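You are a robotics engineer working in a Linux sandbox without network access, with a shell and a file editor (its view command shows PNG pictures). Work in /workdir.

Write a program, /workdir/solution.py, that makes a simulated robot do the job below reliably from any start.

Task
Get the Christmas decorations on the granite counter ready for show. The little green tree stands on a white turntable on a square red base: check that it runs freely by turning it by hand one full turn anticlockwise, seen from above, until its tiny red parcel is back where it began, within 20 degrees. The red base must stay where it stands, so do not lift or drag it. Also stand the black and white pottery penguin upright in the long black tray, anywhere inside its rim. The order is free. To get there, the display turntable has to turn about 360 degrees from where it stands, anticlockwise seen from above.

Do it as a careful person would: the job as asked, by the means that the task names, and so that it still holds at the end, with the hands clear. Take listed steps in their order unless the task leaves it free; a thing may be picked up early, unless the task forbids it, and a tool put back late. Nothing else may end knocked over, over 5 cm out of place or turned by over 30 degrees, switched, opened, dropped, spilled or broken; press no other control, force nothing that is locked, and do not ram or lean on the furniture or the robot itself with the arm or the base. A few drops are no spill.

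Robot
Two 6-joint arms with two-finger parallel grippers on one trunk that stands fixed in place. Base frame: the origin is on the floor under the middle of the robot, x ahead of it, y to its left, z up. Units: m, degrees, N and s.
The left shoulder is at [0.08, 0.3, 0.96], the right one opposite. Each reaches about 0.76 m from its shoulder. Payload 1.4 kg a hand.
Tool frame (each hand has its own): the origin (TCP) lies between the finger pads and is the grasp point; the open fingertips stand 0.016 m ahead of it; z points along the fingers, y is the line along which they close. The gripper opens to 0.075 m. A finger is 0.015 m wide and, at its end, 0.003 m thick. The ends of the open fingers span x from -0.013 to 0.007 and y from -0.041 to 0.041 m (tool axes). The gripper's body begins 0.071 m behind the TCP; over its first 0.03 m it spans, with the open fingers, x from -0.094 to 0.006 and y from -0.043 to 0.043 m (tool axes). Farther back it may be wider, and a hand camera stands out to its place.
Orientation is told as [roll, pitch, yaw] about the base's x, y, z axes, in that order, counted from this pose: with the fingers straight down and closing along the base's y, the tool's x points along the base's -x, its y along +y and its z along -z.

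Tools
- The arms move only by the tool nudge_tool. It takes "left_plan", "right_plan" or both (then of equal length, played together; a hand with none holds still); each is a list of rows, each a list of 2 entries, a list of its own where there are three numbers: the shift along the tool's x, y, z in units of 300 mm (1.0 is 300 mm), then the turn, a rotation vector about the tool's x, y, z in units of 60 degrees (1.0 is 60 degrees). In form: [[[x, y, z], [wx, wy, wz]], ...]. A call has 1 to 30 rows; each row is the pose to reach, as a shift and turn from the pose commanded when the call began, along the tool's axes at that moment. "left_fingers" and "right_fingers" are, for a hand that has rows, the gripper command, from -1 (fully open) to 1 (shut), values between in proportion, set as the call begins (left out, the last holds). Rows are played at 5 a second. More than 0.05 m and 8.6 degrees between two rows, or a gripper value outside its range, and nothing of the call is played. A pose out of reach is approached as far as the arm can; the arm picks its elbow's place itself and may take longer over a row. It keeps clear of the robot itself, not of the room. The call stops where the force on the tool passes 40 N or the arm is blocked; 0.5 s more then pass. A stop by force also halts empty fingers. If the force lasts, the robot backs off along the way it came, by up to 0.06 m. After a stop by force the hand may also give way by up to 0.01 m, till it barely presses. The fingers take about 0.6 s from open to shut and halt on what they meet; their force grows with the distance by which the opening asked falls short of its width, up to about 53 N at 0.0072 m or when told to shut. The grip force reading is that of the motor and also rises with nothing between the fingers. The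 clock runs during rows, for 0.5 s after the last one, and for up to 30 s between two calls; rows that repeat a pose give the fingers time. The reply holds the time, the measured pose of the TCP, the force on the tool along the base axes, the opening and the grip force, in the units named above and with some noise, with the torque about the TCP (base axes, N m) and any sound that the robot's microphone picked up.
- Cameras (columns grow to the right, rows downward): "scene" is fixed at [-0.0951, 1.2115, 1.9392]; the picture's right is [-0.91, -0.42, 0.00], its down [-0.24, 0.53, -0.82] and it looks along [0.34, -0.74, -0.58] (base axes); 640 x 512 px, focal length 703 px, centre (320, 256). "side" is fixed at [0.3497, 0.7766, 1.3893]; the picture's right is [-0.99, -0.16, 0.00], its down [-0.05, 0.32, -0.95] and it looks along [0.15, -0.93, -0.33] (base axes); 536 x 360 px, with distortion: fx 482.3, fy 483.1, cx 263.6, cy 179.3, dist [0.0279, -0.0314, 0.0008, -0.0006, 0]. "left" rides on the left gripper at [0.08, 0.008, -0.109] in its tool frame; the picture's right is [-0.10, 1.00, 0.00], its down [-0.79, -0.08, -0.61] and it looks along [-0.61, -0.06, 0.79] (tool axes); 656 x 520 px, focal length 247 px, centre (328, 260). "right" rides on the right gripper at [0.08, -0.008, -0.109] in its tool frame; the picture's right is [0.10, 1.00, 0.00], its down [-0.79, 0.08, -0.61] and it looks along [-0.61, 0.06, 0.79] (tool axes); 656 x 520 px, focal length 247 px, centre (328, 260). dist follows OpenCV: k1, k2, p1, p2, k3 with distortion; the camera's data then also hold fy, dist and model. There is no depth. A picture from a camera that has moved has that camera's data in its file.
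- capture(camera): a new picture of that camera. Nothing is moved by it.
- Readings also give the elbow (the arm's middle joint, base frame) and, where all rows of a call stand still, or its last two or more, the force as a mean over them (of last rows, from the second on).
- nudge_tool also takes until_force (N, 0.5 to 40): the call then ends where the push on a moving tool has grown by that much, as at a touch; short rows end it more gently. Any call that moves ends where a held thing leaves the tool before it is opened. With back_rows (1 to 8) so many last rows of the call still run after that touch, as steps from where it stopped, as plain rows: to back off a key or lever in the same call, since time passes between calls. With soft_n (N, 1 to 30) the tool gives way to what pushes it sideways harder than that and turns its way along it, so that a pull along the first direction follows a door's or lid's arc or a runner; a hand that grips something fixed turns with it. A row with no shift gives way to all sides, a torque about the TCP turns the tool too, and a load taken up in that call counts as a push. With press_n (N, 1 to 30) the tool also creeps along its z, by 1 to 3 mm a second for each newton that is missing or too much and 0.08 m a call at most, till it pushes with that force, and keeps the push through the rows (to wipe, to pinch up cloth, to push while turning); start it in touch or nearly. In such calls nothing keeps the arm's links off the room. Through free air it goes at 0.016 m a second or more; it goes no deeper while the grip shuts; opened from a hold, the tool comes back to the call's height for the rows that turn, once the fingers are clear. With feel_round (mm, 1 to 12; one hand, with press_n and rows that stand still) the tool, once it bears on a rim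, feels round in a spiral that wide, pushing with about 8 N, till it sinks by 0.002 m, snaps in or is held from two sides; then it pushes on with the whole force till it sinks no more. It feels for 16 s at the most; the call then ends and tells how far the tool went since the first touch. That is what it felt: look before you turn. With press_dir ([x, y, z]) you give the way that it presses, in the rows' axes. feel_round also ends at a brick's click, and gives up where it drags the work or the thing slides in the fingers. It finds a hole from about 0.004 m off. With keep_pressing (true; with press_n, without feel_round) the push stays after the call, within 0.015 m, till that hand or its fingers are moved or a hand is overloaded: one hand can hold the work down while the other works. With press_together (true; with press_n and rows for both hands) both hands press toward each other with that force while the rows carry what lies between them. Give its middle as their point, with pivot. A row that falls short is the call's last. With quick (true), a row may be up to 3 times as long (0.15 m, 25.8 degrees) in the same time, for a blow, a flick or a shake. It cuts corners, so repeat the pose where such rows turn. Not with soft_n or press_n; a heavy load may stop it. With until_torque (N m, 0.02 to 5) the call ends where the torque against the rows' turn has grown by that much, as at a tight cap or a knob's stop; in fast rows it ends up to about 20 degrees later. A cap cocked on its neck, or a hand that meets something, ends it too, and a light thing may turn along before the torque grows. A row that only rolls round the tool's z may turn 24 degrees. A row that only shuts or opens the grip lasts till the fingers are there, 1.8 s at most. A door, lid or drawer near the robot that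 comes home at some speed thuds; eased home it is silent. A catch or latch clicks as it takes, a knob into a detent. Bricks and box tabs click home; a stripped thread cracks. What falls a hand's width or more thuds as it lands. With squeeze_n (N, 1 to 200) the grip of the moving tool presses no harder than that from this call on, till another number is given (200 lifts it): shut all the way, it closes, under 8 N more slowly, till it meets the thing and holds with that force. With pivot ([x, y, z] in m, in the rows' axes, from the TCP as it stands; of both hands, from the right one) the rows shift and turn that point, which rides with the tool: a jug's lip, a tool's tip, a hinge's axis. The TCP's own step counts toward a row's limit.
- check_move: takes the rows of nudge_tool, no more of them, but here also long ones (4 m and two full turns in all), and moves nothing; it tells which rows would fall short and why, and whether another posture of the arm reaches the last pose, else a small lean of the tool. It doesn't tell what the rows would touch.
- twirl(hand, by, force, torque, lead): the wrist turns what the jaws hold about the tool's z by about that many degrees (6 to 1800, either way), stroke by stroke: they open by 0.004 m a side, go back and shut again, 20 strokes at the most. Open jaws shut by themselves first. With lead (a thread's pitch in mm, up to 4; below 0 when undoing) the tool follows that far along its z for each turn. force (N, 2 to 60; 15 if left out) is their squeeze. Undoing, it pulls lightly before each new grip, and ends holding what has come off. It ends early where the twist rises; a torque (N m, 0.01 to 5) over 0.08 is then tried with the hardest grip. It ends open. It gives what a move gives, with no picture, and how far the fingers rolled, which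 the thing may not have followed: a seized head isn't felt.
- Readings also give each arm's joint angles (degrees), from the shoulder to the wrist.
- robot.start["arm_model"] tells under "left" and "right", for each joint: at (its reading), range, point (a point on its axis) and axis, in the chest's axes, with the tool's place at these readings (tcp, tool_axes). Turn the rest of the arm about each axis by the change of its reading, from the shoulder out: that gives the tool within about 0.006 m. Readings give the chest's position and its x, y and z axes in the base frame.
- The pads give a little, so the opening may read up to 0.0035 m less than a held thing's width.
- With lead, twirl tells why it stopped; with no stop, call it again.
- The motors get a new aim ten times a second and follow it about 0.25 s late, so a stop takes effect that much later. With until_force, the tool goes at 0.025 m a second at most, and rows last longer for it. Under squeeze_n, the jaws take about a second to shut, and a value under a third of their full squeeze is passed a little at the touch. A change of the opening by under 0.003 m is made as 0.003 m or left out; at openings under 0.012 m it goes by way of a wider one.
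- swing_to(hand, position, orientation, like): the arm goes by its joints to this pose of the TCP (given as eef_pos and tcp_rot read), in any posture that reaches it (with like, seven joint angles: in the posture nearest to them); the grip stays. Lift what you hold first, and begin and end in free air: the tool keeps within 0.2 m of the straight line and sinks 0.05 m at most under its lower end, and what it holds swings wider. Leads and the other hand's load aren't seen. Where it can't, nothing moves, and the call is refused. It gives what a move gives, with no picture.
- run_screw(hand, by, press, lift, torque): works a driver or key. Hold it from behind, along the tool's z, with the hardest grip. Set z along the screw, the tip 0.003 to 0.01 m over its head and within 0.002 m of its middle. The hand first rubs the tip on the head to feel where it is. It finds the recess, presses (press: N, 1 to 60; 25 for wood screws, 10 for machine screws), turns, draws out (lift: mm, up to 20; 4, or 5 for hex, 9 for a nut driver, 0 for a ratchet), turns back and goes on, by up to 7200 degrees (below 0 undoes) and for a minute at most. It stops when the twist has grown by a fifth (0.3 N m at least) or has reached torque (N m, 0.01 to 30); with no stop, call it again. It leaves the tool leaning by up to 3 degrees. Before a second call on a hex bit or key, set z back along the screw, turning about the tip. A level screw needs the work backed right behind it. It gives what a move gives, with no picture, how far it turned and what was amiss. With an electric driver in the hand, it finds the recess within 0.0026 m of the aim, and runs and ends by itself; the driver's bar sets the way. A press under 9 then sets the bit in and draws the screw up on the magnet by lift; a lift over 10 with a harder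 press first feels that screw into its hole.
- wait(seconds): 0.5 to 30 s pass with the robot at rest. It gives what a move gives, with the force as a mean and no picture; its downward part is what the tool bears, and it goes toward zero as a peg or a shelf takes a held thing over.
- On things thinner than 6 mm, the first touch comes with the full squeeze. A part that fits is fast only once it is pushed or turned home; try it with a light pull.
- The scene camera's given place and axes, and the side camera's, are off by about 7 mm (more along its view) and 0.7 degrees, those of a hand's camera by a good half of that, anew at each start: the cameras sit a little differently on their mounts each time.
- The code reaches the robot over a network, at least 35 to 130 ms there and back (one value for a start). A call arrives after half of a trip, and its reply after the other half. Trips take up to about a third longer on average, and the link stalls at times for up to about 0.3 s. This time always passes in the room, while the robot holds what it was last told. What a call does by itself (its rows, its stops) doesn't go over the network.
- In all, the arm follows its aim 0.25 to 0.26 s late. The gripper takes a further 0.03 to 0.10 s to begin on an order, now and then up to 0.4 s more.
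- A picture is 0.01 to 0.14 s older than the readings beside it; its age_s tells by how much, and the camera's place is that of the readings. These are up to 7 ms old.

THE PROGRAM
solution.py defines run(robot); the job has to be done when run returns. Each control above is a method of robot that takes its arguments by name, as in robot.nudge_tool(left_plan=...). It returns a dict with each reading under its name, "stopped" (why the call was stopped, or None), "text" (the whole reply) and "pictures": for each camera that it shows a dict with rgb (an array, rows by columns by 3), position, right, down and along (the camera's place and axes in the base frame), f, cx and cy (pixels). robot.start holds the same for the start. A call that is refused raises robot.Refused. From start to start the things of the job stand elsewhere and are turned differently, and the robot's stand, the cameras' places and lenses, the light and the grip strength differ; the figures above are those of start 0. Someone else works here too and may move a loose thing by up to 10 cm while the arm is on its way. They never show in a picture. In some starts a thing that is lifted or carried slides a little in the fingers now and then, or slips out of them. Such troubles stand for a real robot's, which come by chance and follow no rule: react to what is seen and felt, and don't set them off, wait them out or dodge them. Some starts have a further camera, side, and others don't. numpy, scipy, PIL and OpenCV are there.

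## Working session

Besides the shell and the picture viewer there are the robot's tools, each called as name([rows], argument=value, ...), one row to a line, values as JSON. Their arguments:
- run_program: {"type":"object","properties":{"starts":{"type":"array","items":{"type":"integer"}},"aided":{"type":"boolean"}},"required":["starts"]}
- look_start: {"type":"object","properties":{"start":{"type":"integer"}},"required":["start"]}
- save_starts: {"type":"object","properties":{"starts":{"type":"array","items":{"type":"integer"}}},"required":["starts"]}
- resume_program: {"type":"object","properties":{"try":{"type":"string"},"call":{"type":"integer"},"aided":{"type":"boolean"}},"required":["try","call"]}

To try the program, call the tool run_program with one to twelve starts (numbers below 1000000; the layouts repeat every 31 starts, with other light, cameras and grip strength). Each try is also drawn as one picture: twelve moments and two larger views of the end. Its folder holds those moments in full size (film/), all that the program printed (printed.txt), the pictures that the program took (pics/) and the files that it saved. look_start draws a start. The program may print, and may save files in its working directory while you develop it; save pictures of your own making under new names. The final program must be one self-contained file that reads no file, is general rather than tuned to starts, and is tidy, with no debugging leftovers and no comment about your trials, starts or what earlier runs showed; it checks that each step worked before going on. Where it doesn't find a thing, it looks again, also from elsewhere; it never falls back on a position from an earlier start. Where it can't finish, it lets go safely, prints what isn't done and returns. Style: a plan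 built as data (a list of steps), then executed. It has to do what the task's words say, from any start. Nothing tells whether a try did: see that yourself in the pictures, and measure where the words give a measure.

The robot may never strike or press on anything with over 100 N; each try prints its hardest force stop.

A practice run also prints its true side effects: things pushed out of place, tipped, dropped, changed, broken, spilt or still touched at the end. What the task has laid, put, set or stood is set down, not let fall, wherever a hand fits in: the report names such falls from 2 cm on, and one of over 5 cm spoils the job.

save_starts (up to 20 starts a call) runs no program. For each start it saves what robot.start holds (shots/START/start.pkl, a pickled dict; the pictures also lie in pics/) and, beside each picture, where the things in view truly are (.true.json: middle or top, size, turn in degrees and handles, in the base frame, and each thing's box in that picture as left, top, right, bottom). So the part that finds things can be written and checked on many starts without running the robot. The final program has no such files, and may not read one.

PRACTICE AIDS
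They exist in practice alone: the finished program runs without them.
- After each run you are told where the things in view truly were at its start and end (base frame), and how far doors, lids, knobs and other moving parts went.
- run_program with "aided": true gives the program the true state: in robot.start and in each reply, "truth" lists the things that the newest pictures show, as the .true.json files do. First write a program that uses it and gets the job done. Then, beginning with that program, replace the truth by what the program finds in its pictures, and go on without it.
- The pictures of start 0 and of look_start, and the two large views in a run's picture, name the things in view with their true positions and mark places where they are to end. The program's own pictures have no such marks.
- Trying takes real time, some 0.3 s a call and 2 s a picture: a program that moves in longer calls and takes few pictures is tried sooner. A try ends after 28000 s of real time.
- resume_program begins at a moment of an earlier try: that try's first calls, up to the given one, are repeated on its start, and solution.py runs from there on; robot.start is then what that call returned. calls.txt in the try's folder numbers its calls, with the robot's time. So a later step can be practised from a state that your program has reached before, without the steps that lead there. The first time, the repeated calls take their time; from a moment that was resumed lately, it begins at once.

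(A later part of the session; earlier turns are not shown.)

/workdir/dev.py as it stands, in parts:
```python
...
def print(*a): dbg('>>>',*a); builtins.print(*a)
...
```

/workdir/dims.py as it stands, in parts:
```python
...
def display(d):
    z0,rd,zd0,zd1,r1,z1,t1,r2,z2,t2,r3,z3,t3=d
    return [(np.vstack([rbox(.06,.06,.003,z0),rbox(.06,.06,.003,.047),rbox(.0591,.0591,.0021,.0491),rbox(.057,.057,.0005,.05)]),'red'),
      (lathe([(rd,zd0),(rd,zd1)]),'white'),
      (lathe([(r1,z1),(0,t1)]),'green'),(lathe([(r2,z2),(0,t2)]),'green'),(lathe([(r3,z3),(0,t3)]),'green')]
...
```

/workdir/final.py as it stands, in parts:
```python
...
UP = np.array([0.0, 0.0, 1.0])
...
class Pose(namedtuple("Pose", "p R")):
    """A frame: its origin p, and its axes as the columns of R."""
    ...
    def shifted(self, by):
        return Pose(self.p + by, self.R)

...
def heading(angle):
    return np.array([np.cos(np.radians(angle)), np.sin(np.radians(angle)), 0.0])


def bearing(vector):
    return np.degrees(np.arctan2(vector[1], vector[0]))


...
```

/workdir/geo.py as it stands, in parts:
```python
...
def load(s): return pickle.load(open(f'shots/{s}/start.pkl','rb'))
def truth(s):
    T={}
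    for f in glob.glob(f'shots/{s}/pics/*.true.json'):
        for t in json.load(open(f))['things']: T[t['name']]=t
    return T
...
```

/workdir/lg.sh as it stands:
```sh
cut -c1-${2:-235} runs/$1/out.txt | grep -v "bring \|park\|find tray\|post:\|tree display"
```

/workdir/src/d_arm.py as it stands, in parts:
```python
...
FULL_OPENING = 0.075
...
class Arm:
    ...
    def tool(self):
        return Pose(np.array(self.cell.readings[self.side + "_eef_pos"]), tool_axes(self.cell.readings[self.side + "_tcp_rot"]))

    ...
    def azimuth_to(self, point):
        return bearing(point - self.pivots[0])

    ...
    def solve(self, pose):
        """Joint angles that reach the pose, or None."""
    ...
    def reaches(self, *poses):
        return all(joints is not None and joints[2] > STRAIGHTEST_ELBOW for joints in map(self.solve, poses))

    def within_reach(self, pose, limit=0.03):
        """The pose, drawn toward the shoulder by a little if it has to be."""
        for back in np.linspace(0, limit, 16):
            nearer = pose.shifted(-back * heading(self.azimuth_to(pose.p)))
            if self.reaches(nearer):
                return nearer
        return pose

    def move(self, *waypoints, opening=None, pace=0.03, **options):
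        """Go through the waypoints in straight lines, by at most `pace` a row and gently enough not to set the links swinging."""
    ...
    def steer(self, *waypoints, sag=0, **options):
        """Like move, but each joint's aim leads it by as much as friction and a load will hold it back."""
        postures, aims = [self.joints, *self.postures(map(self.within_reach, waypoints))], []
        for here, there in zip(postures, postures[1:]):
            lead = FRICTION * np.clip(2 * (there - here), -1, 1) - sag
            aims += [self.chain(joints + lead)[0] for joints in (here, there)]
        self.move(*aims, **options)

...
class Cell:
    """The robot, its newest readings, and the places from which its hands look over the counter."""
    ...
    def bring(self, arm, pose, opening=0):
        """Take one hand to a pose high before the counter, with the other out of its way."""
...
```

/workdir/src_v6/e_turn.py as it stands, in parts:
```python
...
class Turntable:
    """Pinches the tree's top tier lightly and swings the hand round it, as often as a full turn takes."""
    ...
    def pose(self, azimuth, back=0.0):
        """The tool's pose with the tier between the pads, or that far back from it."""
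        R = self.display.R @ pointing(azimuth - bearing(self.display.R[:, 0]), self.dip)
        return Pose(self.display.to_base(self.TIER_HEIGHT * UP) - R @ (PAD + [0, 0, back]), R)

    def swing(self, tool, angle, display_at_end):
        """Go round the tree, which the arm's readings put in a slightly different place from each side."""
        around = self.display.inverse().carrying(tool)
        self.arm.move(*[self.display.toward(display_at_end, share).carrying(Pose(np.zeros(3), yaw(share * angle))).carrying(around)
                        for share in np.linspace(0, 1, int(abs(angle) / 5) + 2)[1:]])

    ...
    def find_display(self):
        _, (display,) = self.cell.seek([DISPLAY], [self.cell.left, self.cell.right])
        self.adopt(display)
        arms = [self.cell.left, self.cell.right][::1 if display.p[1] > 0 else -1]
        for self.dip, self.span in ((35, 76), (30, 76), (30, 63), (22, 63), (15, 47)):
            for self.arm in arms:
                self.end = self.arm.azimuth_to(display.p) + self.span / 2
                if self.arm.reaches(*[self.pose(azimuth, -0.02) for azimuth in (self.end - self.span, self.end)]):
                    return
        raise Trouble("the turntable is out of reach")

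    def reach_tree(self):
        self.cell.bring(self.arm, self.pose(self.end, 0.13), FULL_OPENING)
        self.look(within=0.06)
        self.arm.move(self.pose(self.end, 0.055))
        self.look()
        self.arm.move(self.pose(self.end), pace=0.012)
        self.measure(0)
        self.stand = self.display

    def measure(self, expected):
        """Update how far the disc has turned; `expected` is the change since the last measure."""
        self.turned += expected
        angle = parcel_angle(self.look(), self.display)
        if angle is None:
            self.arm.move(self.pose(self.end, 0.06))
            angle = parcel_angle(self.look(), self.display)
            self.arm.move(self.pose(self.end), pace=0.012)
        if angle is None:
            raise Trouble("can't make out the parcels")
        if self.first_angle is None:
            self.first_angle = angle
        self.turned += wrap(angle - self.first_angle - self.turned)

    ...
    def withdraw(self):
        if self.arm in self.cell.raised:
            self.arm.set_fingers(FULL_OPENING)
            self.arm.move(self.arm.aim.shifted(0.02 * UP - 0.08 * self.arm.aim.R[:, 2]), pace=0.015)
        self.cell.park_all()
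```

```bash
cd /workdir && tail -12 runs/023_start26/out.txt | cut -c1-240; echo; sh lg.sh 023_start7 | grep -v "turn_round\|reach_tree\|TURNED" | cut -c1-260
```

```text
#47 t=104.5 turn_round/stroke/pinch l at [0.6021 0.3295 1.0509] dip 39 az 5 lag [ 3.2 -0.8 -2.6] [ 0.  -0.2  0.1] F [3.4, 0.1, 0.4] w 0.0354 g 7.9 el 69.4 
    follow tree display: [0.5964 0.3333 0.9248] tilt 3 q 0.94 l 0.48 tier in tool [-1.2  0.  -0.6] | true [0.599, 0.329, 0.959] -91.0 0
#49 t=108.1 turn_round/stroke/swing l at [0.6011 0.3307 1.0538] dip 39 az 45 lag [-1.2 -3.6  1.3] [-0.5  0.1 -0.9] F [-2.8, 0.2, -1.2] w 0.0354 g 8.1 el 42.8 
#50 t=110.1 turn_round/stroke l at [0.6011 0.3309 1.0537] dip 39 az 45 lag [-1.2 -3.4  1.2] [-0.4  0.2 -0.8] F [-3.1, -0.4, -2.1] w 0.075 g 0.0 el 42.9 
    follow tree display: [0.5918 0.3344 0.9277] tilt 5 q 0.95 l 0.54 tier in tool [-1.  -0.  -0.7] | true [0.598, 0.329, 0.959] -91.0 0
    TURNED 359.1 true 359.0 base [0.598, 0.329, 0.959] 0
>>> The turntable has turned by 359 degrees; its base is 4 mm from where it stood.
#52 t=112.5 withdraw l at [0.601  0.3315 1.054 ] dip 39 az 45 lag [-1.3 -2.8  1.5] [-0.3  0.  -0.6] F [-3.7, 1.1, -0.9] w 0.075 g 0.1 el 42.8 
>>> Withdraw: the left arm can't reach where it has to go.
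#53 t=114.4 withdraw l at [0.601  0.3315 1.0541] dip 39 az 45 lag [-1.3 -2.8  1.6] [-0.3 -0.  -0.7] F [-3.7, 0.8, -1.3] w 0.075 g 0.0 el 42.8 
>>> Withdraw: the left arm can't reach where it has to go.
>>> Not done: stand the penguin in the tray.

>>> The turntable has turned by 361 degrees; its base is 2 mm from where it stood.
#45 t=102.9 withdraw l at [0.6021 0.0825 1.0577] dip 31 az 14 lag [-1.9 -0.7  0.6] [-0.1  0.4 -1.1] F [-0.5, 0.8, -0.6] w 0.0749 g 0.0 el 48.2 
#46 t=105.9 withdraw l at [0.5401 0.064  1.1076] dip 31 az 15 lag [  2.7  -1.2 -10.1] [ 0.8  0.9 -0.3] F [1.3, 0.2, -1.5] w 0.0749 g 0.0 el 44.8 
    find penguin: [ 0.7554 -0.1577  0.9291] tilt 1 q 0.99 l 0.80 yaw -96 head in tool [-183.9  -66.   340.9] | true [0.727, -0.164, 0.994] -98.0 0
    GRASP right az 0 dip 22 short 0 gaps [ 37. 125.   4.   8. 139.  11.] sides (0.024, 0.0375) penguin [ 0.7353 -0.1591  0.9354] yaw 262 place [ 0.6038 -0.1593  0.9403] post [ 0.004 -0.055 -0.002]
    find penguin: [ 0.7465 -0.1605  0.9334] tilt 1 q 0.93 l 0.84 yaw -98 head in tool [-128.    15.1  304.9] | true [0.727, -0.164, 0.994] -98.0 0
    GRASP right az 0 dip 19 short 0 gaps [ 29. 124.   2.   8. 139.   9.] sides (0.024, 0.0375) penguin [ 0.7396 -0.1612  0.9363] yaw 261 place [ 0.6065 -0.1614  0.9417] post [ 0.003 -0.055 -0.001]
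#53 t=138.5 approach r at [ 0.6242 -0.1464  1.0828] dip 21 az 0 lag [-3.3 -1.8  0.8] [0.  0.4 0.1] F [-4.7, -2.5, -2.3] w 0.0614 g 0.1 el 76.8 
    find penguin: [ 0.7377 -0.1585  0.9376] tilt 2 q 0.95 l 0.54 yaw -98 head in tool [  1.4 -16.3 120.1] | true [0.727, -0.164, 0.994] -98.0 0
#55 t=145.6 approach r at [ 0.6832 -0.1411  1.0726] dip 21 az 1 lag [-1.6  2.4  5.7] [ 0.1 -0.6 -0.3] F [-7.1, -1.4, -2.4] w 0.0614 g 0.1 el 54.6 
    follow penguin: [ 0.7359 -0.1621  0.9369] tilt 2 q 0.95 l 0.71 yaw -99 head in tool [ 13.4 -25.5  60.4] | true [0.727, -0.164, 0.994] -98.0 0
#57 t=149.6 approach r at [ 0.7162 -0.1494  1.0729] dip 21 az 1 lag [-1.6  1.7  6.2] [ 0.2 -0.7 -0.4] F [-6.8, -2.0, -3.7] w 0.0614 g 0.0 el 31.3 
    follow penguin: [ 0.7357 -0.162   0.9375] tilt 2 q 0.95 l 0.75 yaw -99 head in tool [ 25.  -17.4  29.6] | true [0.727, -0.164, 0.994] -98.0 0
#59 t=153.4 reach_head r at [ 0.7316 -0.1583  1.0329] dip 22 az 0 lag [-2.2  0.  10.5] [ 0.1 -0.6 -0.2] F [-4.9, -1.2, 0.9] w 0.0614 g 0.0 el 37.2 
    follow penguin: [ 0.7352 -0.1629  0.9383] tilt 2 q 0.84 l 0.24 yaw -98 head in tool [-6.3 -7.9 -1.2] | true [0.727, -0.164, 0.994] -98.0 0
#61 t=157.2 grip r at [ 0.7348 -0.1604  1.034 ] dip 21 az -0 lag [ 1.  -2.1 11.6] [ 0.1 -1.6 -0.9] F [4.2, 1.3, 4.2] w 0.0403 g 31.6 el 37.6 
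    follow penguin: NONE | true [0.728, -0.161, 0.995] -98.0 1
#63 t=160.9 lift/bring_foot r at [ 0.7257 -0.161   1.0957] dip 17 az 1 lag [  3.5  -2.7 -10.4] [-0.2  0.1 -0.4] F [0.7, 0.0, 0.7] w 0.0367 g 0.0 el 31.9 stopped in row 13 (right hand): the held thing left the tool; the commanded pose i
>>> Lift: the right arm fell short (stopped in row 13 (right hand): the held thing left the tool; the commanded pose is now the measured one).
#64 t=162.9 withdraw/let_go r at [ 0.7252 -0.1582  1.0962] dip 17 az 2 lag [-0.5  2.8  0.5] [ 0.1 -0.   0.5] F [3.3, 1.6, 2.4] w 0.0619 g 0.0 el 31.9 
#65 t=167.3 withdraw/let_go r at [ 0.6652 -0.1583  1.1502] dip 17 az 2 lag [ 2.4 -0.5 -8.3] [-0.5  1.   0.3] F [7.6, 1.2, 2.9] w 0.0619 g 0.0 el 48.6 
    find penguin: [ 0.7454 -0.1549  0.9312] tilt 1 q 0.96 l 0.79 yaw -97 head in tool [-182.4  -59.9  330. ] | true [0.723, -0.16, 0.994] -97.0 0
    GRASP right az 0 dip 22 short 0 gaps [ 35. 119.   7.   8. 136.  11.] sides (0.024, 0.0375) penguin [ 0.7338 -0.1566  0.9357] yaw 262 place [ 0.6082 -0.1566  0.9375] post [ 0.003 -0.058 -0.   ]
    find penguin: [ 0.7454 -0.1556  0.9324] tilt 2 q 0.90 l 0.86 yaw -96 head in tool [-124.6   15.   302.2] | true [0.723, -0.16, 0.994] -97.0 0
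    GRASP right az 0 dip 22 short 0 gaps [ 36. 121.   7.   8. 135.  14.] sides (0.024, 0.0375) penguin [ 0.7351 -0.1571  0.9362] yaw 263 place [ 0.6065 -0.1573  0.9416] post [ 0.008 -0.059 -0.002]
#72 t=199.2 approach r at [ 0.6208 -0.1417  1.0855] dip 22 az 0 lag [-2.6 -1.5  3.2] [ 0.1 -0.1  0.1] F [-1.3, -0.7, 0.7] w 0.0612 g 0.0 el 73.8 
    find penguin: [ 0.7335 -0.1546  0.9372] tilt 2 q 0.96 l 0.50 yaw -96 head in tool [  0.9 -17.2 121.1] | true [0.723, -0.16, 0.994] -97.0 0
#74 t=205.1 approach r at [ 0.6793 -0.1381  1.0732] dip 22 az 1 lag [-2.1  1.6  6.3] [ 0.6 -0.3 -0.2] F [-8.5, -1.8, -2.7] w 0.0612 g 0.0 el 54.7 
    follow penguin: [ 0.7314 -0.1584  0.9368] tilt 2 q 0.95 l 0.82 yaw -97 head in tool [ 13.3 -25.3  60.3] | true [0.723, -0.16, 0.994] -97.0 0
#76 t=208.7 approach r at [ 0.7136 -0.1449  1.0748] dip 21 az 1 lag [-2.   2.1  8.2] [ 0.6 -0.7 -0.1] F [-8.0, -1.5, -3.2] w 0.0612 g 0.0 el 31.0 
    follow penguin: [ 0.7314 -0.1586  0.9374] tilt 2 q 0.94 l 0.75 yaw -97 head in tool [ 27.3 -18.8  28.8] | true [0.723, -0.16, 0.994] -97.0 0
#78 t=212.8 reach_head r at [ 0.729  -0.1538  1.0325] dip 21 az 1 lag [-0.5  1.1  9.5] [ 0.2 -0.9  0.1] F [3.9, 0.7, 2.1] w 0.0612 g 0.0 el 39.4 
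    follow penguin: [ 0.7309 -0.1587  0.9383] tilt 2 q 0.84 l 0.30 yaw -97 head in tool [-6.2 -8.1 -2.9] | true [0.723, -0.16, 0.994] -97.0 0
#80 t=215.9 grip r at [ 0.7321 -0.1569  1.0336] dip 21 az 0 lag [ 2.6 -2.  10.6] [ 0.1 -1.9 -0.6] F [0.1, 0.3, 1.4] w 0.0406 g 25.9 el 40.0 
    follow penguin: NONE | true [0.725, -0.158, 0.995] -95.0 1
#82 t=219.7 lift/bring_foot r at [ 0.7259 -0.156   1.0854] dip 18 az 1 lag [ 1.3 -3.5 -5.3] [-0.5  0.3 -0.6] F [0.5, -0.6, 0.0] w 0.037 g 0.0 el 30.7 stopped in row 13 (right hand): the held thing left the tool; the commanded pose is n
>>> Lift: the right arm fell short (stopped in row 13 (right hand): the held thing left the tool; the commanded pose is now the measured one).
#83 t=221.6 withdraw/let_go r at [ 0.7259 -0.1559  1.0852] dip 18 az 1 lag [ 0.   0.1 -0.2] [0. 0. 0.] F [4.3, 0.8, 1.9] w 0.0619 g 0.0 el 30.7 
#84 t=225.8 withdraw/let_go r at [ 0.6666 -0.1559  1.1384] dip 18 az 1 lag [ 3.  -0.5 -9.1] [-0.4  1.   0.3] F [6.7, 2.3, 2.5] w 0.0619 g 0.1 el 48.5 
    find penguin: [ 0.7388 -0.1529  0.9322] tilt 1 q 0.95 l 0.79 yaw -97 head in tool [-172.4  -60.3  329.4] | true [0.722, -0.158, 0.994] -98.0 0
    GRASP right az 0 dip 22 short 0 gaps [ 34. 117.  10.   8. 135.  13.] sides (0.024, 0.0375) penguin [ 0.7335 -0.1541  0.9352] yaw 262 place [ 0.6088 -0.1541  0.9368] post [ 0.003 -0.06   0.001]
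    find penguin: [ 0.7398 -0.1547  0.9335] tilt 1 q 0.91 l 0.83 yaw -97 head in tool [-125.5   13.3  296.7] | true [0.722, -0.158, 0.994] -98.0 0
    GRASP right az 0 dip 22 short 0 gaps [ 35. 119.   9.   8. 133.  16.] sides (0.024, 0.0375) penguin [ 0.734  -0.1553  0.9365] yaw 262 place [ 0.6062 -0.1555  0.9418] post [ 0.008 -0.061 -0.002]
#91 t=257.1 approach r at [ 0.6208 -0.1399  1.0839] dip 23 az 1 lag [-1.7 -1.8  1.2] [-0.1  0.6  0.4] F [-5.2, -2.7, -2.6] w 0.0614 g 0.1 el 72.7 
    find penguin: [ 0.732  -0.1528  0.9371] tilt 2 q 0.97 l 0.56 yaw -98 head in tool [ -1.5 -17.4 119.2] | true [0.722, -0.158, 0.994] -98.0 0
#93 t=263.2 approach r at [ 0.6768 -0.1358  1.0677] dip 22 az 1 lag [-3.3  2.1  0.8] [ 0.3 -0.   0.2] F [-7.7, -2.4, -1.7] w 0.0614 g 0.1 el 56.4 
    follow penguin: [ 0.7306 -0.1565  0.9374] tilt 2 q 0.94 l 0.73 yaw -98 head in tool [  6.9 -25.7  59.6] | true [0.722, -0.158, 0.994] -98.0 0
#95 t=266.9 approach r at [ 0.7132 -0.1428  1.0738] dip 21 az 1 lag [-1.5  2.5  6.7] [ 0.5 -0.6  0.1] F [-5.2, -1.1, -2.0] w 0.0614 g 0.1 el 31.8 
    follow penguin: [ 0.7302 -0.1566  0.9376] tilt 2 q 0.94 l 0.69 yaw -98 head in tool [ 26.5 -18.8  27.5] | true [0.722, -0.158, 0.994] -98.0 0
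#97 t=270.8 reach_head r at [ 0.7273 -0.151   1.0338] dip 21 az 1 lag [-1.   1.8 11.3] [ 0.3 -1.1  0.4] F [1.7, -0.1, 2.6] w 0.0614 g 0.1 el 40.9 
    follow penguin: [ 0.73   -0.1571  0.9383] tilt 2 q 0.86 l 0.40 yaw -98 head in tool [-5.3 -9.5 -1.7] | true [0.722, -0.158, 0.994] -98.0 0
#99 t=273.8 grip r at [ 0.7297 -0.155   1.0342] dip 21 az 0 lag [ 1.4 -2.2 11.7] [ 0.2 -1.8 -0.5] F [-4.1, -1.8, 0.2] w 0.0403 g 29.9 el 41.2 
    follow penguin: NONE | true [0.723, -0.157, 0.995] -97.0 1
#101 t=277.6 lift/bring_foot r at [ 0.7225 -0.1509  1.0696] dip 21 az 2 lag [ -3.   -2.  -17.9] [-0.9  2.9 -0.2] F [0.3, 0.1, -1.8] w 0.0403 g 30.2 el 30.0 
    follow penguin: [ 0.7202 -0.1577  0.9739] tilt 1 q 0.33 l 0.20 yaw -113 head in tool [-4.5 -7.1 -3.2] | true [0.716, -0.152, 1.029] -96.0 2
#103 t=283.9 carry/bring_foot r at [ 0.6871 -0.1488  1.0647] dip 21 az 2 lag [ -1.8  -0.7 -35.6] [-1.7  4.9  0.5] F [4.0, 0.6, -1.0] w 0.0403 g 30.6 el 56.5 
#104 t=289.9 carry/bring_foot r at [ 0.6067 -0.1474  1.0675] dip 21 az 1 lag [ -2.4   0.2 -29.2] [-1.9  4.8  0.6] F [5.2, 1.7, -0.1] w 0.0403 g 30.3 el 85.2 
    follow penguin: [ 0.6011 -0.1484  0.9712] tilt 4 q 0.49 l 0.20 yaw -103 head in tool [-4.3 -3.  -0.9] | true [0.6, -0.149, 1.028] -95.0 2
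#106 t=293.8 set_down r at [ 0.6085 -0.1527  1.0381] dip 22 az 2 lag [ -7.2   1.5 -13.8] [-0.8  3.3  0.4] F [0.5, 0.9, -0.3] w 0.0403 g 30.2 el 91.0 
#107 t=295.6 set_down/lower r at [ 0.6101 -0.1527  1.0378] dip 21 az 2 lag [-5.6  1.5 -9.1] [-0.6  2.7  0.4] F [-0.6, 0.7, 0.5] w 0.0403 g 30.4 el 91.6 
#108 t=297.4 set_down/lower r at [ 0.6112 -0.1524  1.0372] dip 20 az 2 lag [-4.5  1.8 -4.7] [-0.3  2.   0.4] F [0.4, 0.9, 1.2] w 0.0403 g 30.0 el 92.2 
#109 t=299.2 set_down/lower r at [ 0.6112 -0.1506  1.037 ] dip 20 az 2 lag [ 0.   1.8 -0.2] [ 0.1 -0.3  0.2] F [-2.6, -0.4, -1.7] w 0.0403 g 30.4 el 92.5 
    follow penguin: NONE | true [0.605, -0.15, 0.999] -95.0 0
#111 t=301.4 let_go r at [ 0.6111 -0.1511  1.0369] dip 20 az 2 lag [-0.1  1.3 -0.3] [ 0.1 -0.1  0.2] F [-0.1, -0.3, 0.7] w 0.0614 g 0.1 el 92.4 
#112 t=305.3 let_go r at [ 0.55   -0.1515  1.0911] dip 20 az 3 lag [ 3.9  0.8 -2.1] [-0.2 -0.2  0.7] F [3.8, 1.5, 1.1] w 0.0614 g 0.1 el 97.0 
    find penguin: [ 0.6154 -0.1431  0.9361] tilt 1 q 0.84 l 0.74 yaw -96 head in tool [-88.9 -21.4 244. ] | true [0.604, -0.15, 0.998] -95.0 0
>>> The penguin stands in the tray, 6 mm from its middle line.
```

View /workdir/runs/023_start7/film.png

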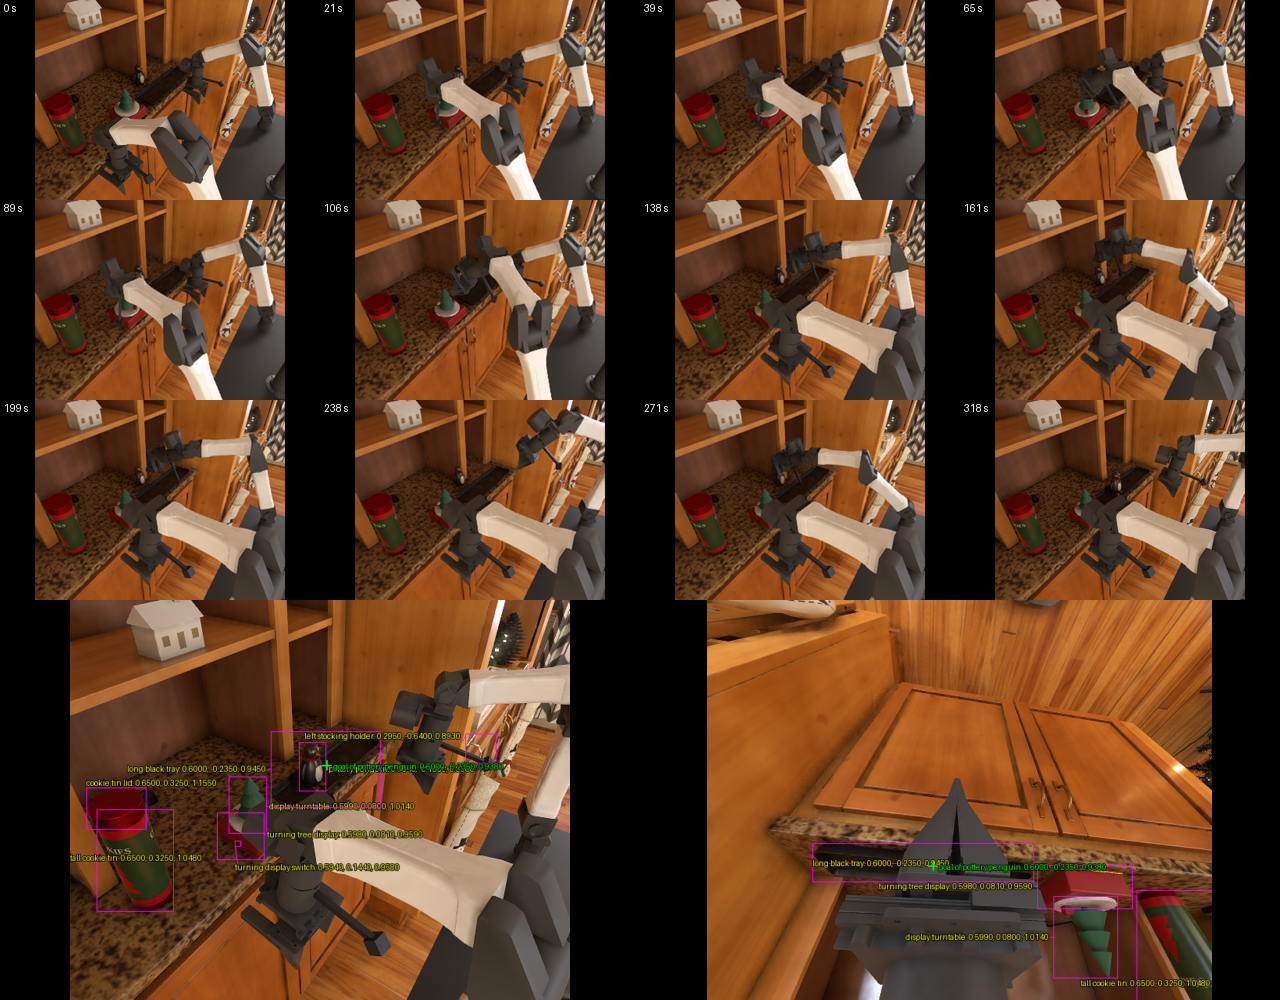

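```bash
cd /workdir && cat r1.py | head -30; cat > r3.py <<'E'
from off import *
import pickle
exec(open('src/d_arm.py').read())
class R: pass
r=R(); r.start=pickle.load(open('runs/023_start26/start.pkl','rb'))
cell=Cell(r); a=cell.left
L=pickle.load(open('runs/023_start26/log.pkl','rb'))
cell.readings=L[-1][2]
print(a.joints,a.limits)
T=a.tool
for b in (0,.02,.04,.06,.08,.13):
  for u in(0,.02):
    print(b,u,a.solve(T.shifted(u*UP-b*T.R[:,2])))
E
python r3.py; grep "reach_tree" runs/023_start26/out.txt | cut -c1-200
```

```text
from off import *
import geo
exec(open('src/d_arm.py').read())
st=geo.load(0)
class R: start=st
cell=Cell(R)
if __name__=='__main__':
    print(st['arm_model']['left']['range'])
    for arm in (cell.left,):
        for z in (1.0356,1.08):
          for dip in (0,5,10,15,20,26):
            row=[]
            for off_ in (0,10,20,30,40):
                r=.6
                while arm.reaches(Pose(np.array([.08+r,.3,z]),pointing(off_,dip))): r+=.002
                row.append(round(r-.002,3))
            print(z,dip,row)
    for s in range(31):
        T=geo.truth(s); k='near cupboard left door'
        print(s,T[k]['centre'][:2] if k in T else None,T['left stocking holder']['centre'][:2] if 'left stocking holder' in T else None,end='; ')
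[  5.3  40.3  42.9  58.2 126.8  32. ] [[-148.  -88.    2.  -88.    2. -118.]
 [ 173.  118.  175.   88.  178.  118.]]
0 0 [  5.3397  40.397   42.7752  58.2529 126.8554  32.0435]
0 0.02 [  5.3396  45.1608  29.2737  66.9712 126.8545  32.0333]
0.02 0 [  6.8222  38.8131  42.2786  61.2098 127.7698  33.503 ]
0.02 0.02 [  6.8221  44.2131  27.5671  70.489  127.7686  33.4858]
0.04 0 [  8.3676  37.6176  41.0502  64.5836 128.7032  35.0591]
0.04 0.02 [  8.3678  44.6559  23.0903  75.4939 128.7034  35.0532]
0.06 0 [  9.9785  37.1733  38.3771  68.7988 129.6553  36.7574]
0.06 0.02 None
0.08 0 [ 11.6549  37.1736  34.8883  73.4256 130.6178  38.5415]
0.08 0.02 None
0.13 0 None
0.13 0.02 None
#4 t=10.3 reach_tree/bring l at [0.5223 0.2561 1.1197] dip 35 az 43 lag [-0.9  0.9  2.2] [-0.3 -0.5 -0.4] F [-4.1, 2.0, -3.3] w 0.075 g 0.1 el 52.4 
#6 t=13.1 reach_tree l at [0.5631 0.301  1.0858] dip 36 az 45 lag [-3.2 -0.8  2.8] [ 0.1 -0.2  0.2] F [-4.6, 0.9, -3.3] w 0.075 g 0.0 el 51.6 
#8 t=16.0 reach_tree l at [0.5958 0.3324 1.0562] dip 37 az 45 lag [-3.  -0.9  5.1] [ 0.1 -0.4  0.1] F [-3.2, -0.1, -1.1] w 0.075 g 0.0 el 51.2 
```

```bash
cd /workdir && for s in 0 6 26 7; do echo $s; grep "turn_round\|reach_tree" runs/023_start$s/out.txt | awk '{for(i=1;i<=NF;i++){if($i=="el")e=$(i+1); if($i=="dip")d=$(i+1); if($i=="az")a=$(i+1)}; printf "%s/%s/%s ",a,d,e}'; echo; grep TURNED runs/023_start$s/out.txt | cut -c1-80; done
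cat > r4.py <<'E'
from r1 import *
exec(open('src/e_turn.py').read())
seen=set()
for s in range(31):
    T=geo.truth(s); c=tuple(np.round(T['turning tree display']['centre'][:2],2))
    if c in seen: continue
    seen.add(c)
    t=Turntable(cell); d=Pose(np.r_[c,.934],np.eye(3)); cell.seek=lambda *a:(None,[d])
    t.find_display(); el=lambda p:(lambda j:-1 if j is None else round(j[2]))(t.arm.solve(p))
    row=[el(t.pose(t.end,b)) for b in (0,.055,.13)]+[el(t.pose(t.end-t.span))]; t.dip+=5
    row+=[el(t.pose(t.end,b).shifted(.01*heading(t.arm.azimuth_to(d.p)))) for b in (0,.055,.13)]+[el(t.pose(t.end-t.span).shifted(.01*heading(t.arm.azimuth_to(d.p))))]
    print(s,c,t.arm.side,t.dip-5,t.span,round(t.end),row)
E
python r4.py
```

```text
0
21/34/64.6 21/35/70.6 22/34/72.3 -49/33/77.0 -49/33/76.9 21/34/73.2 21/34/73.2 -50/33/76.1 -50/33/74.9 -50/33/74.7 21/33/73.5 21/33/73.5 -50/33/76.6 -50/33/75.9 -50/33/74.7 21/33/74.0 21/33/74.1 -50/33/76.3 -50/33/75.7 -50/33/75.3 22/33/73.3 22/33/73.4 -51/33/74.7 -51/33/74.2 -52/33/73.6 21/34/73.3 21/34/73.3 
    TURNED 0.0 true 0.0 base [0.55, 0.168, 0.959] 0
    TURNED 68.0 true 70.4 base [0.55, 0.168, 0.959] 0
    TURNED 140.4 true 142.2 base [0.55, 0.168, 0.959] 0
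    TURNED 214.0 true 214.7 base [0.55, 0.168, 0.959] 0
    TURNED 285.4 true 287.1 base [0.55, 0.168, 0.959] 0
    TURNED 361.2 true 360.9 base [0.55, 0.168, 0.959] 0
6
35/37/69.1 36/36/73.2 36/38/72.7 -39/39/73.4 -40/38/72.7 34/40/70.1 34/40/70.0 -40/38/73.4 -40/38/72.9 35/40/69.7 35/40/69.4 -39/39/74.2 -39/38/73.6 34/40/69.8 35/40/69.8 -39/39/74.1 -39/38/73.7 35/39/70.1 35/40/70.0 -39/39/73.6 -40/38/73.3 34/39/71.0 34/39/71.0 
    TURNED 0.0 true 0.0 base [0.55, 0.268, 0.959] 0
    TURNED 69.9 true 74.0 base [0.55, 0.268, 0.959] 0
    TURNED 145.1 true 147.8 base [0.55, 0.268, 0.959] 0
    TURNED 216.8 true 218.5 base [0.55, 0.268, 0.959] 0
    TURNED 287.9 true 291.5 base [0.55, 0.268, 0.959] 0
    TURNED 364.0 true 364.6 base [0.549, 0.268, 0.959] 0
26
43/35/52.4 45/36/51.6 45/37/51.2 -31/39/52.3 -31/39/52.5 43/39/45.0 43/39/45.3 -31/39/53.1 -32/39/51.9 43/40/44.6 43/39/44.3 -32/39/52.4 -33/39/51.6 43/39/46.3 43/39/46.3 -32/39/52.4 -33/39/52.1 44/39/45.1 44/39/45.1 5/40/69.5 5/39/69.4 44/39/44.3 45/38/43.0 5/40/69.5 5/39/69.4 45/39/42.8 45/39/42.9 
    TURNED 0.0 true 0.0 base [0.6, 0.332, 0.959] 0
    TURNED 67.8 true 69.4 base [0.599, 0.33, 0.959] 0
    TURNED 138.7 true 141.4 base [0.599, 0.33, 0.959] 0
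    TURNED 212.7 true 213.4 base [0.599, 0.329, 0.959] 0
    TURNED 283.0 true 285.9 base [0.599, 0.329, 0.959] 0
    TURNED 322.0 true 322.3 base [0.599, 0.329, 0.959] 0
    TURNED 359.1 true 359.0 base [0.598, 0.329, 0.959] 0
7
13/30/55.1 14/31/54.2 14/31/49.4 -57/28/53.2 -58/28/53.1 13/30/50.2 13/30/50.2 -57/28/55.3 -57/28/55.0 14/31/48.8 14/31/48.8 -56/28/55.8 -56/28/55.4 14/31/48.6 14/31/47.7 -56/28/56.2 -56/28/56.4 14/31/48.4 14/31/48.4 -55/28/56.6 -55/28/57.0 14/31/48.2 14/31/48.2 
    TURNED 0.0 true 0.0 base [0.6, 0.08, 0.959] 0
    TURNED 74.5 true 76.9 base [0.6, 0.081, 0.959] 0
    TURNED 148.1 true 149.2 base [0.599, 0.081, 0.959] 0
    TURNED 219.9 true 220.4 base [0.599, 0.081, 0.959] 0
    TURNED 290.4 true 290.9 base [0.599, 0.081, 0.959] 0
    TURNED 361.0 true 361.2 base [0.598, 0.081, 0.959] 0
0 (np.float64(0.55), np.float64(0.17)) left 35 76 23 [72, 70, 62, 72, 59, 55, 42, 58]
1 (np.float64(0.55), np.float64(0.27)) left 35 76 35 [77, 75, 66, 77, 65, 61, 49, 65]
2 (np.float64(0.55), np.float64(0.2)) left 35 76 26 [74, 72, 64, 74, 61, 58, 45, 61]
3 (np.float64(0.55), np.float64(0.3)) left 35 76 38 [77, 75, 67, 77, 65, 62, 50, 65]
4 (np.float64(0.55), np.float64(0.29)) left 35 76 37 [77, 75, 67, 77, 65, 62, 50, 65]
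5 (np.float64(0.55), np.float64(0.26)) left 35 76 33 [77, 75, 66, 77, 65, 61, 49, 65]
7 (np.float64(0.6), np.float64(0.08)) left 30 76 16 [48, 52, 51, 48, -1, 18, -1, -1]
8 (np.float64(0.55), np.float64(0.24)) left 35 76 31 [76, 74, 66, 76, 64, 60, 48, 64]
9 (np.float64(0.55), np.float64(0.15)) left 35 76 21 [70, 68, 60, 70, 56, 53, 40, 56]
11 (np.float64(0.55), np.float64(0.07)) left 35 76 13 [58, 58, 51, 58, 39, 36, -1, 38]
12 (np.float64(0.55), np.float64(0.09)) left 35 76 15 [62, 61, 54, 61, 44, 42, 21, 45]
13 (np.float64(0.6), np.float64(0.29)) left 35 76 37 [59, 58, 51, 59, 39, 37, -1, 39]
14 (np.float64(0.55), np.float64(0.33)) left 35 76 42 [77, 75, 66, 77, 65, 61, 49, 65]
15 (np.float64(0.55), np.float64(0.32)) left 35 76 40 [77, 75, 67, 77, 65, 62, 49, 65]
17 (np.float64(0.55), np.float64(0.18)) left 35 76 24 [72, 71, 63, 72, 60, 56, 44, 60]
18 (np.float64(0.55), np.float64(0.28)) left 35 76 36 [77, 75, 67, 77, 65, 62, 49, 65]
19 (np.float64(0.55), np.float64(0.22)) left 35 76 29 [75, 73, 65, 75, 63, 59, 47, 63]
20 (np.float64(0.55), np.float64(0.1)) left 35 76 16 [63, 63, 55, 63, 47, 44, 27, 47]
21 (np.float64(0.6), np.float64(0.15)) left 35 76 22 [48, 49, 41, 48, -1, -1, -1, -1]
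23 (np.float64(0.55), np.float64(0.12)) left 35 76 18 [66, 65, 57, 66, 51, 48, 33, 51]
24 (np.float64(0.58), np.float64(0.18)) left 35 76 25 [61, 61, 53, 61, 44, 42, 20, 44]
25 (np.float64(0.6), np.float64(0.16)) left 35 76 23 [49, 50, 43, 49, -1, -1, -1, -1]
26 (np.float64(0.6), np.float64(0.33)) left 35 76 41 [58, 58, 51, 58, 39, 36, -1, 39]
30 (np.float64(0.55), np.float64(0.23)) left 35 76 30 [75, 74, 65, 75, 63, 60, 48, 63]
```

```bash
cd /workdir && python - <<'E'
p='src/e_turn.py'; s=open(p).read()
s=s.replace("""        for self.dip, self.span in ((35, 76), (30, 76), (30, 63), (22, 63), (15, 47)):
            for self.arm in arms:
                self.end = self.arm.azimuth_to(display.p) + self.span / 2
                if self.arm.reaches(*[self.pose(azimuth, -0.02) for azimuth in (self.end - self.span, self.end)]):
                    return
""","""        for self.dip, self.span in ((35, 76), (30, 76), (30, 63), (26, 63), (22, 63), (15, 47)):
            for self.arm in arms:
                middle = self.arm.azimuth_to(display.p)
                self.end = middle + self.span / 2
                if self.arm.reaches(*[self.pose(azimuth).shifted(0.022 * heading(middle))
                                      for azimuth in (self.end - self.span, self.end)]):
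                    return
""")
s=s.replace("self.cell.bring(self.arm, self.pose(self.end, 0.13), FULL_OPENING)","self.cell.bring(self.arm, self.before_tree(0.13), FULL_OPENING)")
s=s.replace("self.arm.move(self.pose(self.end, 0.055))","self.arm.move(self.before_tree(0.055))")
s=s.replace("self.arm.move(self.pose(self.end, 0.06))","self.arm.move(self.before_tree(0.055))")
s=s.replace("""    def swing(self""","""    def before_tree(self, back):
        return self.arm.within_reach(self.pose(self.end, back))

    def swing(self""")
s=s.replace("self.arm.move(self.arm.aim.shifted(0.02 * UP - 0.08 * self.arm.aim.R[:, 2]), pace=0.015)",
 "self.arm.steer(self.arm.tool.shifted(0.045 * UP - 0.08 * heading(bearing(self.arm.tool.R[:, 2]))), pace=0.015)")
open(p,'w').write(s)
p='src/g_plan.py'; s=open(p).read()
s=s.replace("tries=6","tries=8")
open(p,'w').write(s)
E
python r4.py | cut -c1-120; sh mk.sh
```

```text
0 (np.float64(0.55), np.float64(0.17)) left 35 76 23 [72, 70, 62, 72, 59, 55, 42, 58]
1 (np.float64(0.55), np.float64(0.27)) left 35 76 35 [77, 75, 66, 77, 65, 61, 49, 65]
2 (np.float64(0.55), np.float64(0.2)) left 35 76 26 [74, 72, 64, 74, 61, 58, 45, 61]
3 (np.float64(0.55), np.float64(0.3)) left 35 76 38 [77, 75, 67, 77, 65, 62, 50, 65]
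4 (np.float64(0.55), np.float64(0.29)) left 35 76 37 [77, 75, 67, 77, 65, 62, 50, 65]
5 (np.float64(0.55), np.float64(0.26)) left 35 76 33 [77, 75, 66, 77, 65, 61, 49, 65]
7 (np.float64(0.6), np.float64(0.08)) left 30 63 9 [56, 63, 64, 56, 34, 42, 42, 34]
8 (np.float64(0.55), np.float64(0.24)) left 35 76 31 [76, 74, 66, 76, 64, 60, 48, 64]
9 (np.float64(0.55), np.float64(0.15)) left 35 76 21 [70, 68, 60, 70, 56, 53, 40, 56]
11 (np.float64(0.55), np.float64(0.07)) left 35 76 13 [58, 58, 51, 58, 39, 36, -1, 38]
12 (np.float64(0.55), np.float64(0.09)) left 35 76 15 [62, 61, 54, 61, 44, 42, 21, 45]
13 (np.float64(0.6), np.float64(0.29)) left 35 76 37 [59, 58, 51, 59, 39, 37, -1, 39]
14 (np.float64(0.55), np.float64(0.33)) left 35 76 42 [77, 75, 66, 77, 65, 61, 49, 65]
15 (np.float64(0.55), np.float64(0.32)) left 35 76 40 [77, 75, 67, 77, 65, 62, 49, 65]
17 (np.float64(0.55), np.float64(0.18)) left 35 76 24 [72, 71, 63, 72, 60, 56, 44, 60]
18 (np.float64(0.55), np.float64(0.28)) left 35 76 36 [77, 75, 67, 77, 65, 62, 49, 65]
19 (np.float64(0.55), np.float64(0.22)) left 35 76 29 [75, 73, 65, 75, 63, 59, 47, 63]
20 (np.float64(0.55), np.float64(0.1)) left 35 76 16 [63, 63, 55, 63, 47, 44, 27, 47]
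21 (np.float64(0.6), np.float64(0.15)) left 30 76 22 [60, 62, 60, 60, 41, 43, 35, 41]
23 (np.float64(0.55), np.float64(0.12)) left 35 76 18 [66, 65, 57, 66, 51, 48, 33, 51]
24 (np.float64(0.58), np.float64(0.18)) left 35 76 25 [61, 61, 53, 61, 44, 42, 20, 44]
25 (np.float64(0.6), np.float64(0.16)) left 35 76 23 [49, 50, 43, 49, -1, -1, -1, -1]
26 (np.float64(0.6), np.float64(0.33)) left 35 76 41 [58, 58, 51, 58, 39, 36, -1, 39]
30 (np.float64(0.55), np.float64(0.23)) left 35 76 30 [75, 74, 65, 75, 63, 60, 48, 63]
```

```bash
cd /workdir && sed -i 's/0.022 \* heading(middle)/0.026 * heading(middle)/' src/e_turn.py && python r4.py | cut -c1-120 | grep -v " 35 76"; sh mk.sh
```

```text
7 (np.float64(0.6), np.float64(0.08)) left 30 63 9 [56, 63, 64, 56, 34, 42, 42, 34]
21 (np.float64(0.6), np.float64(0.15)) left 30 76 22 [60, 62, 60, 60, 41, 43, 35, 41]
25 (np.float64(0.6), np.float64(0.16)) left 30 76 23 [61, 64, 60, 61, 43, 45, 37, 43]
```

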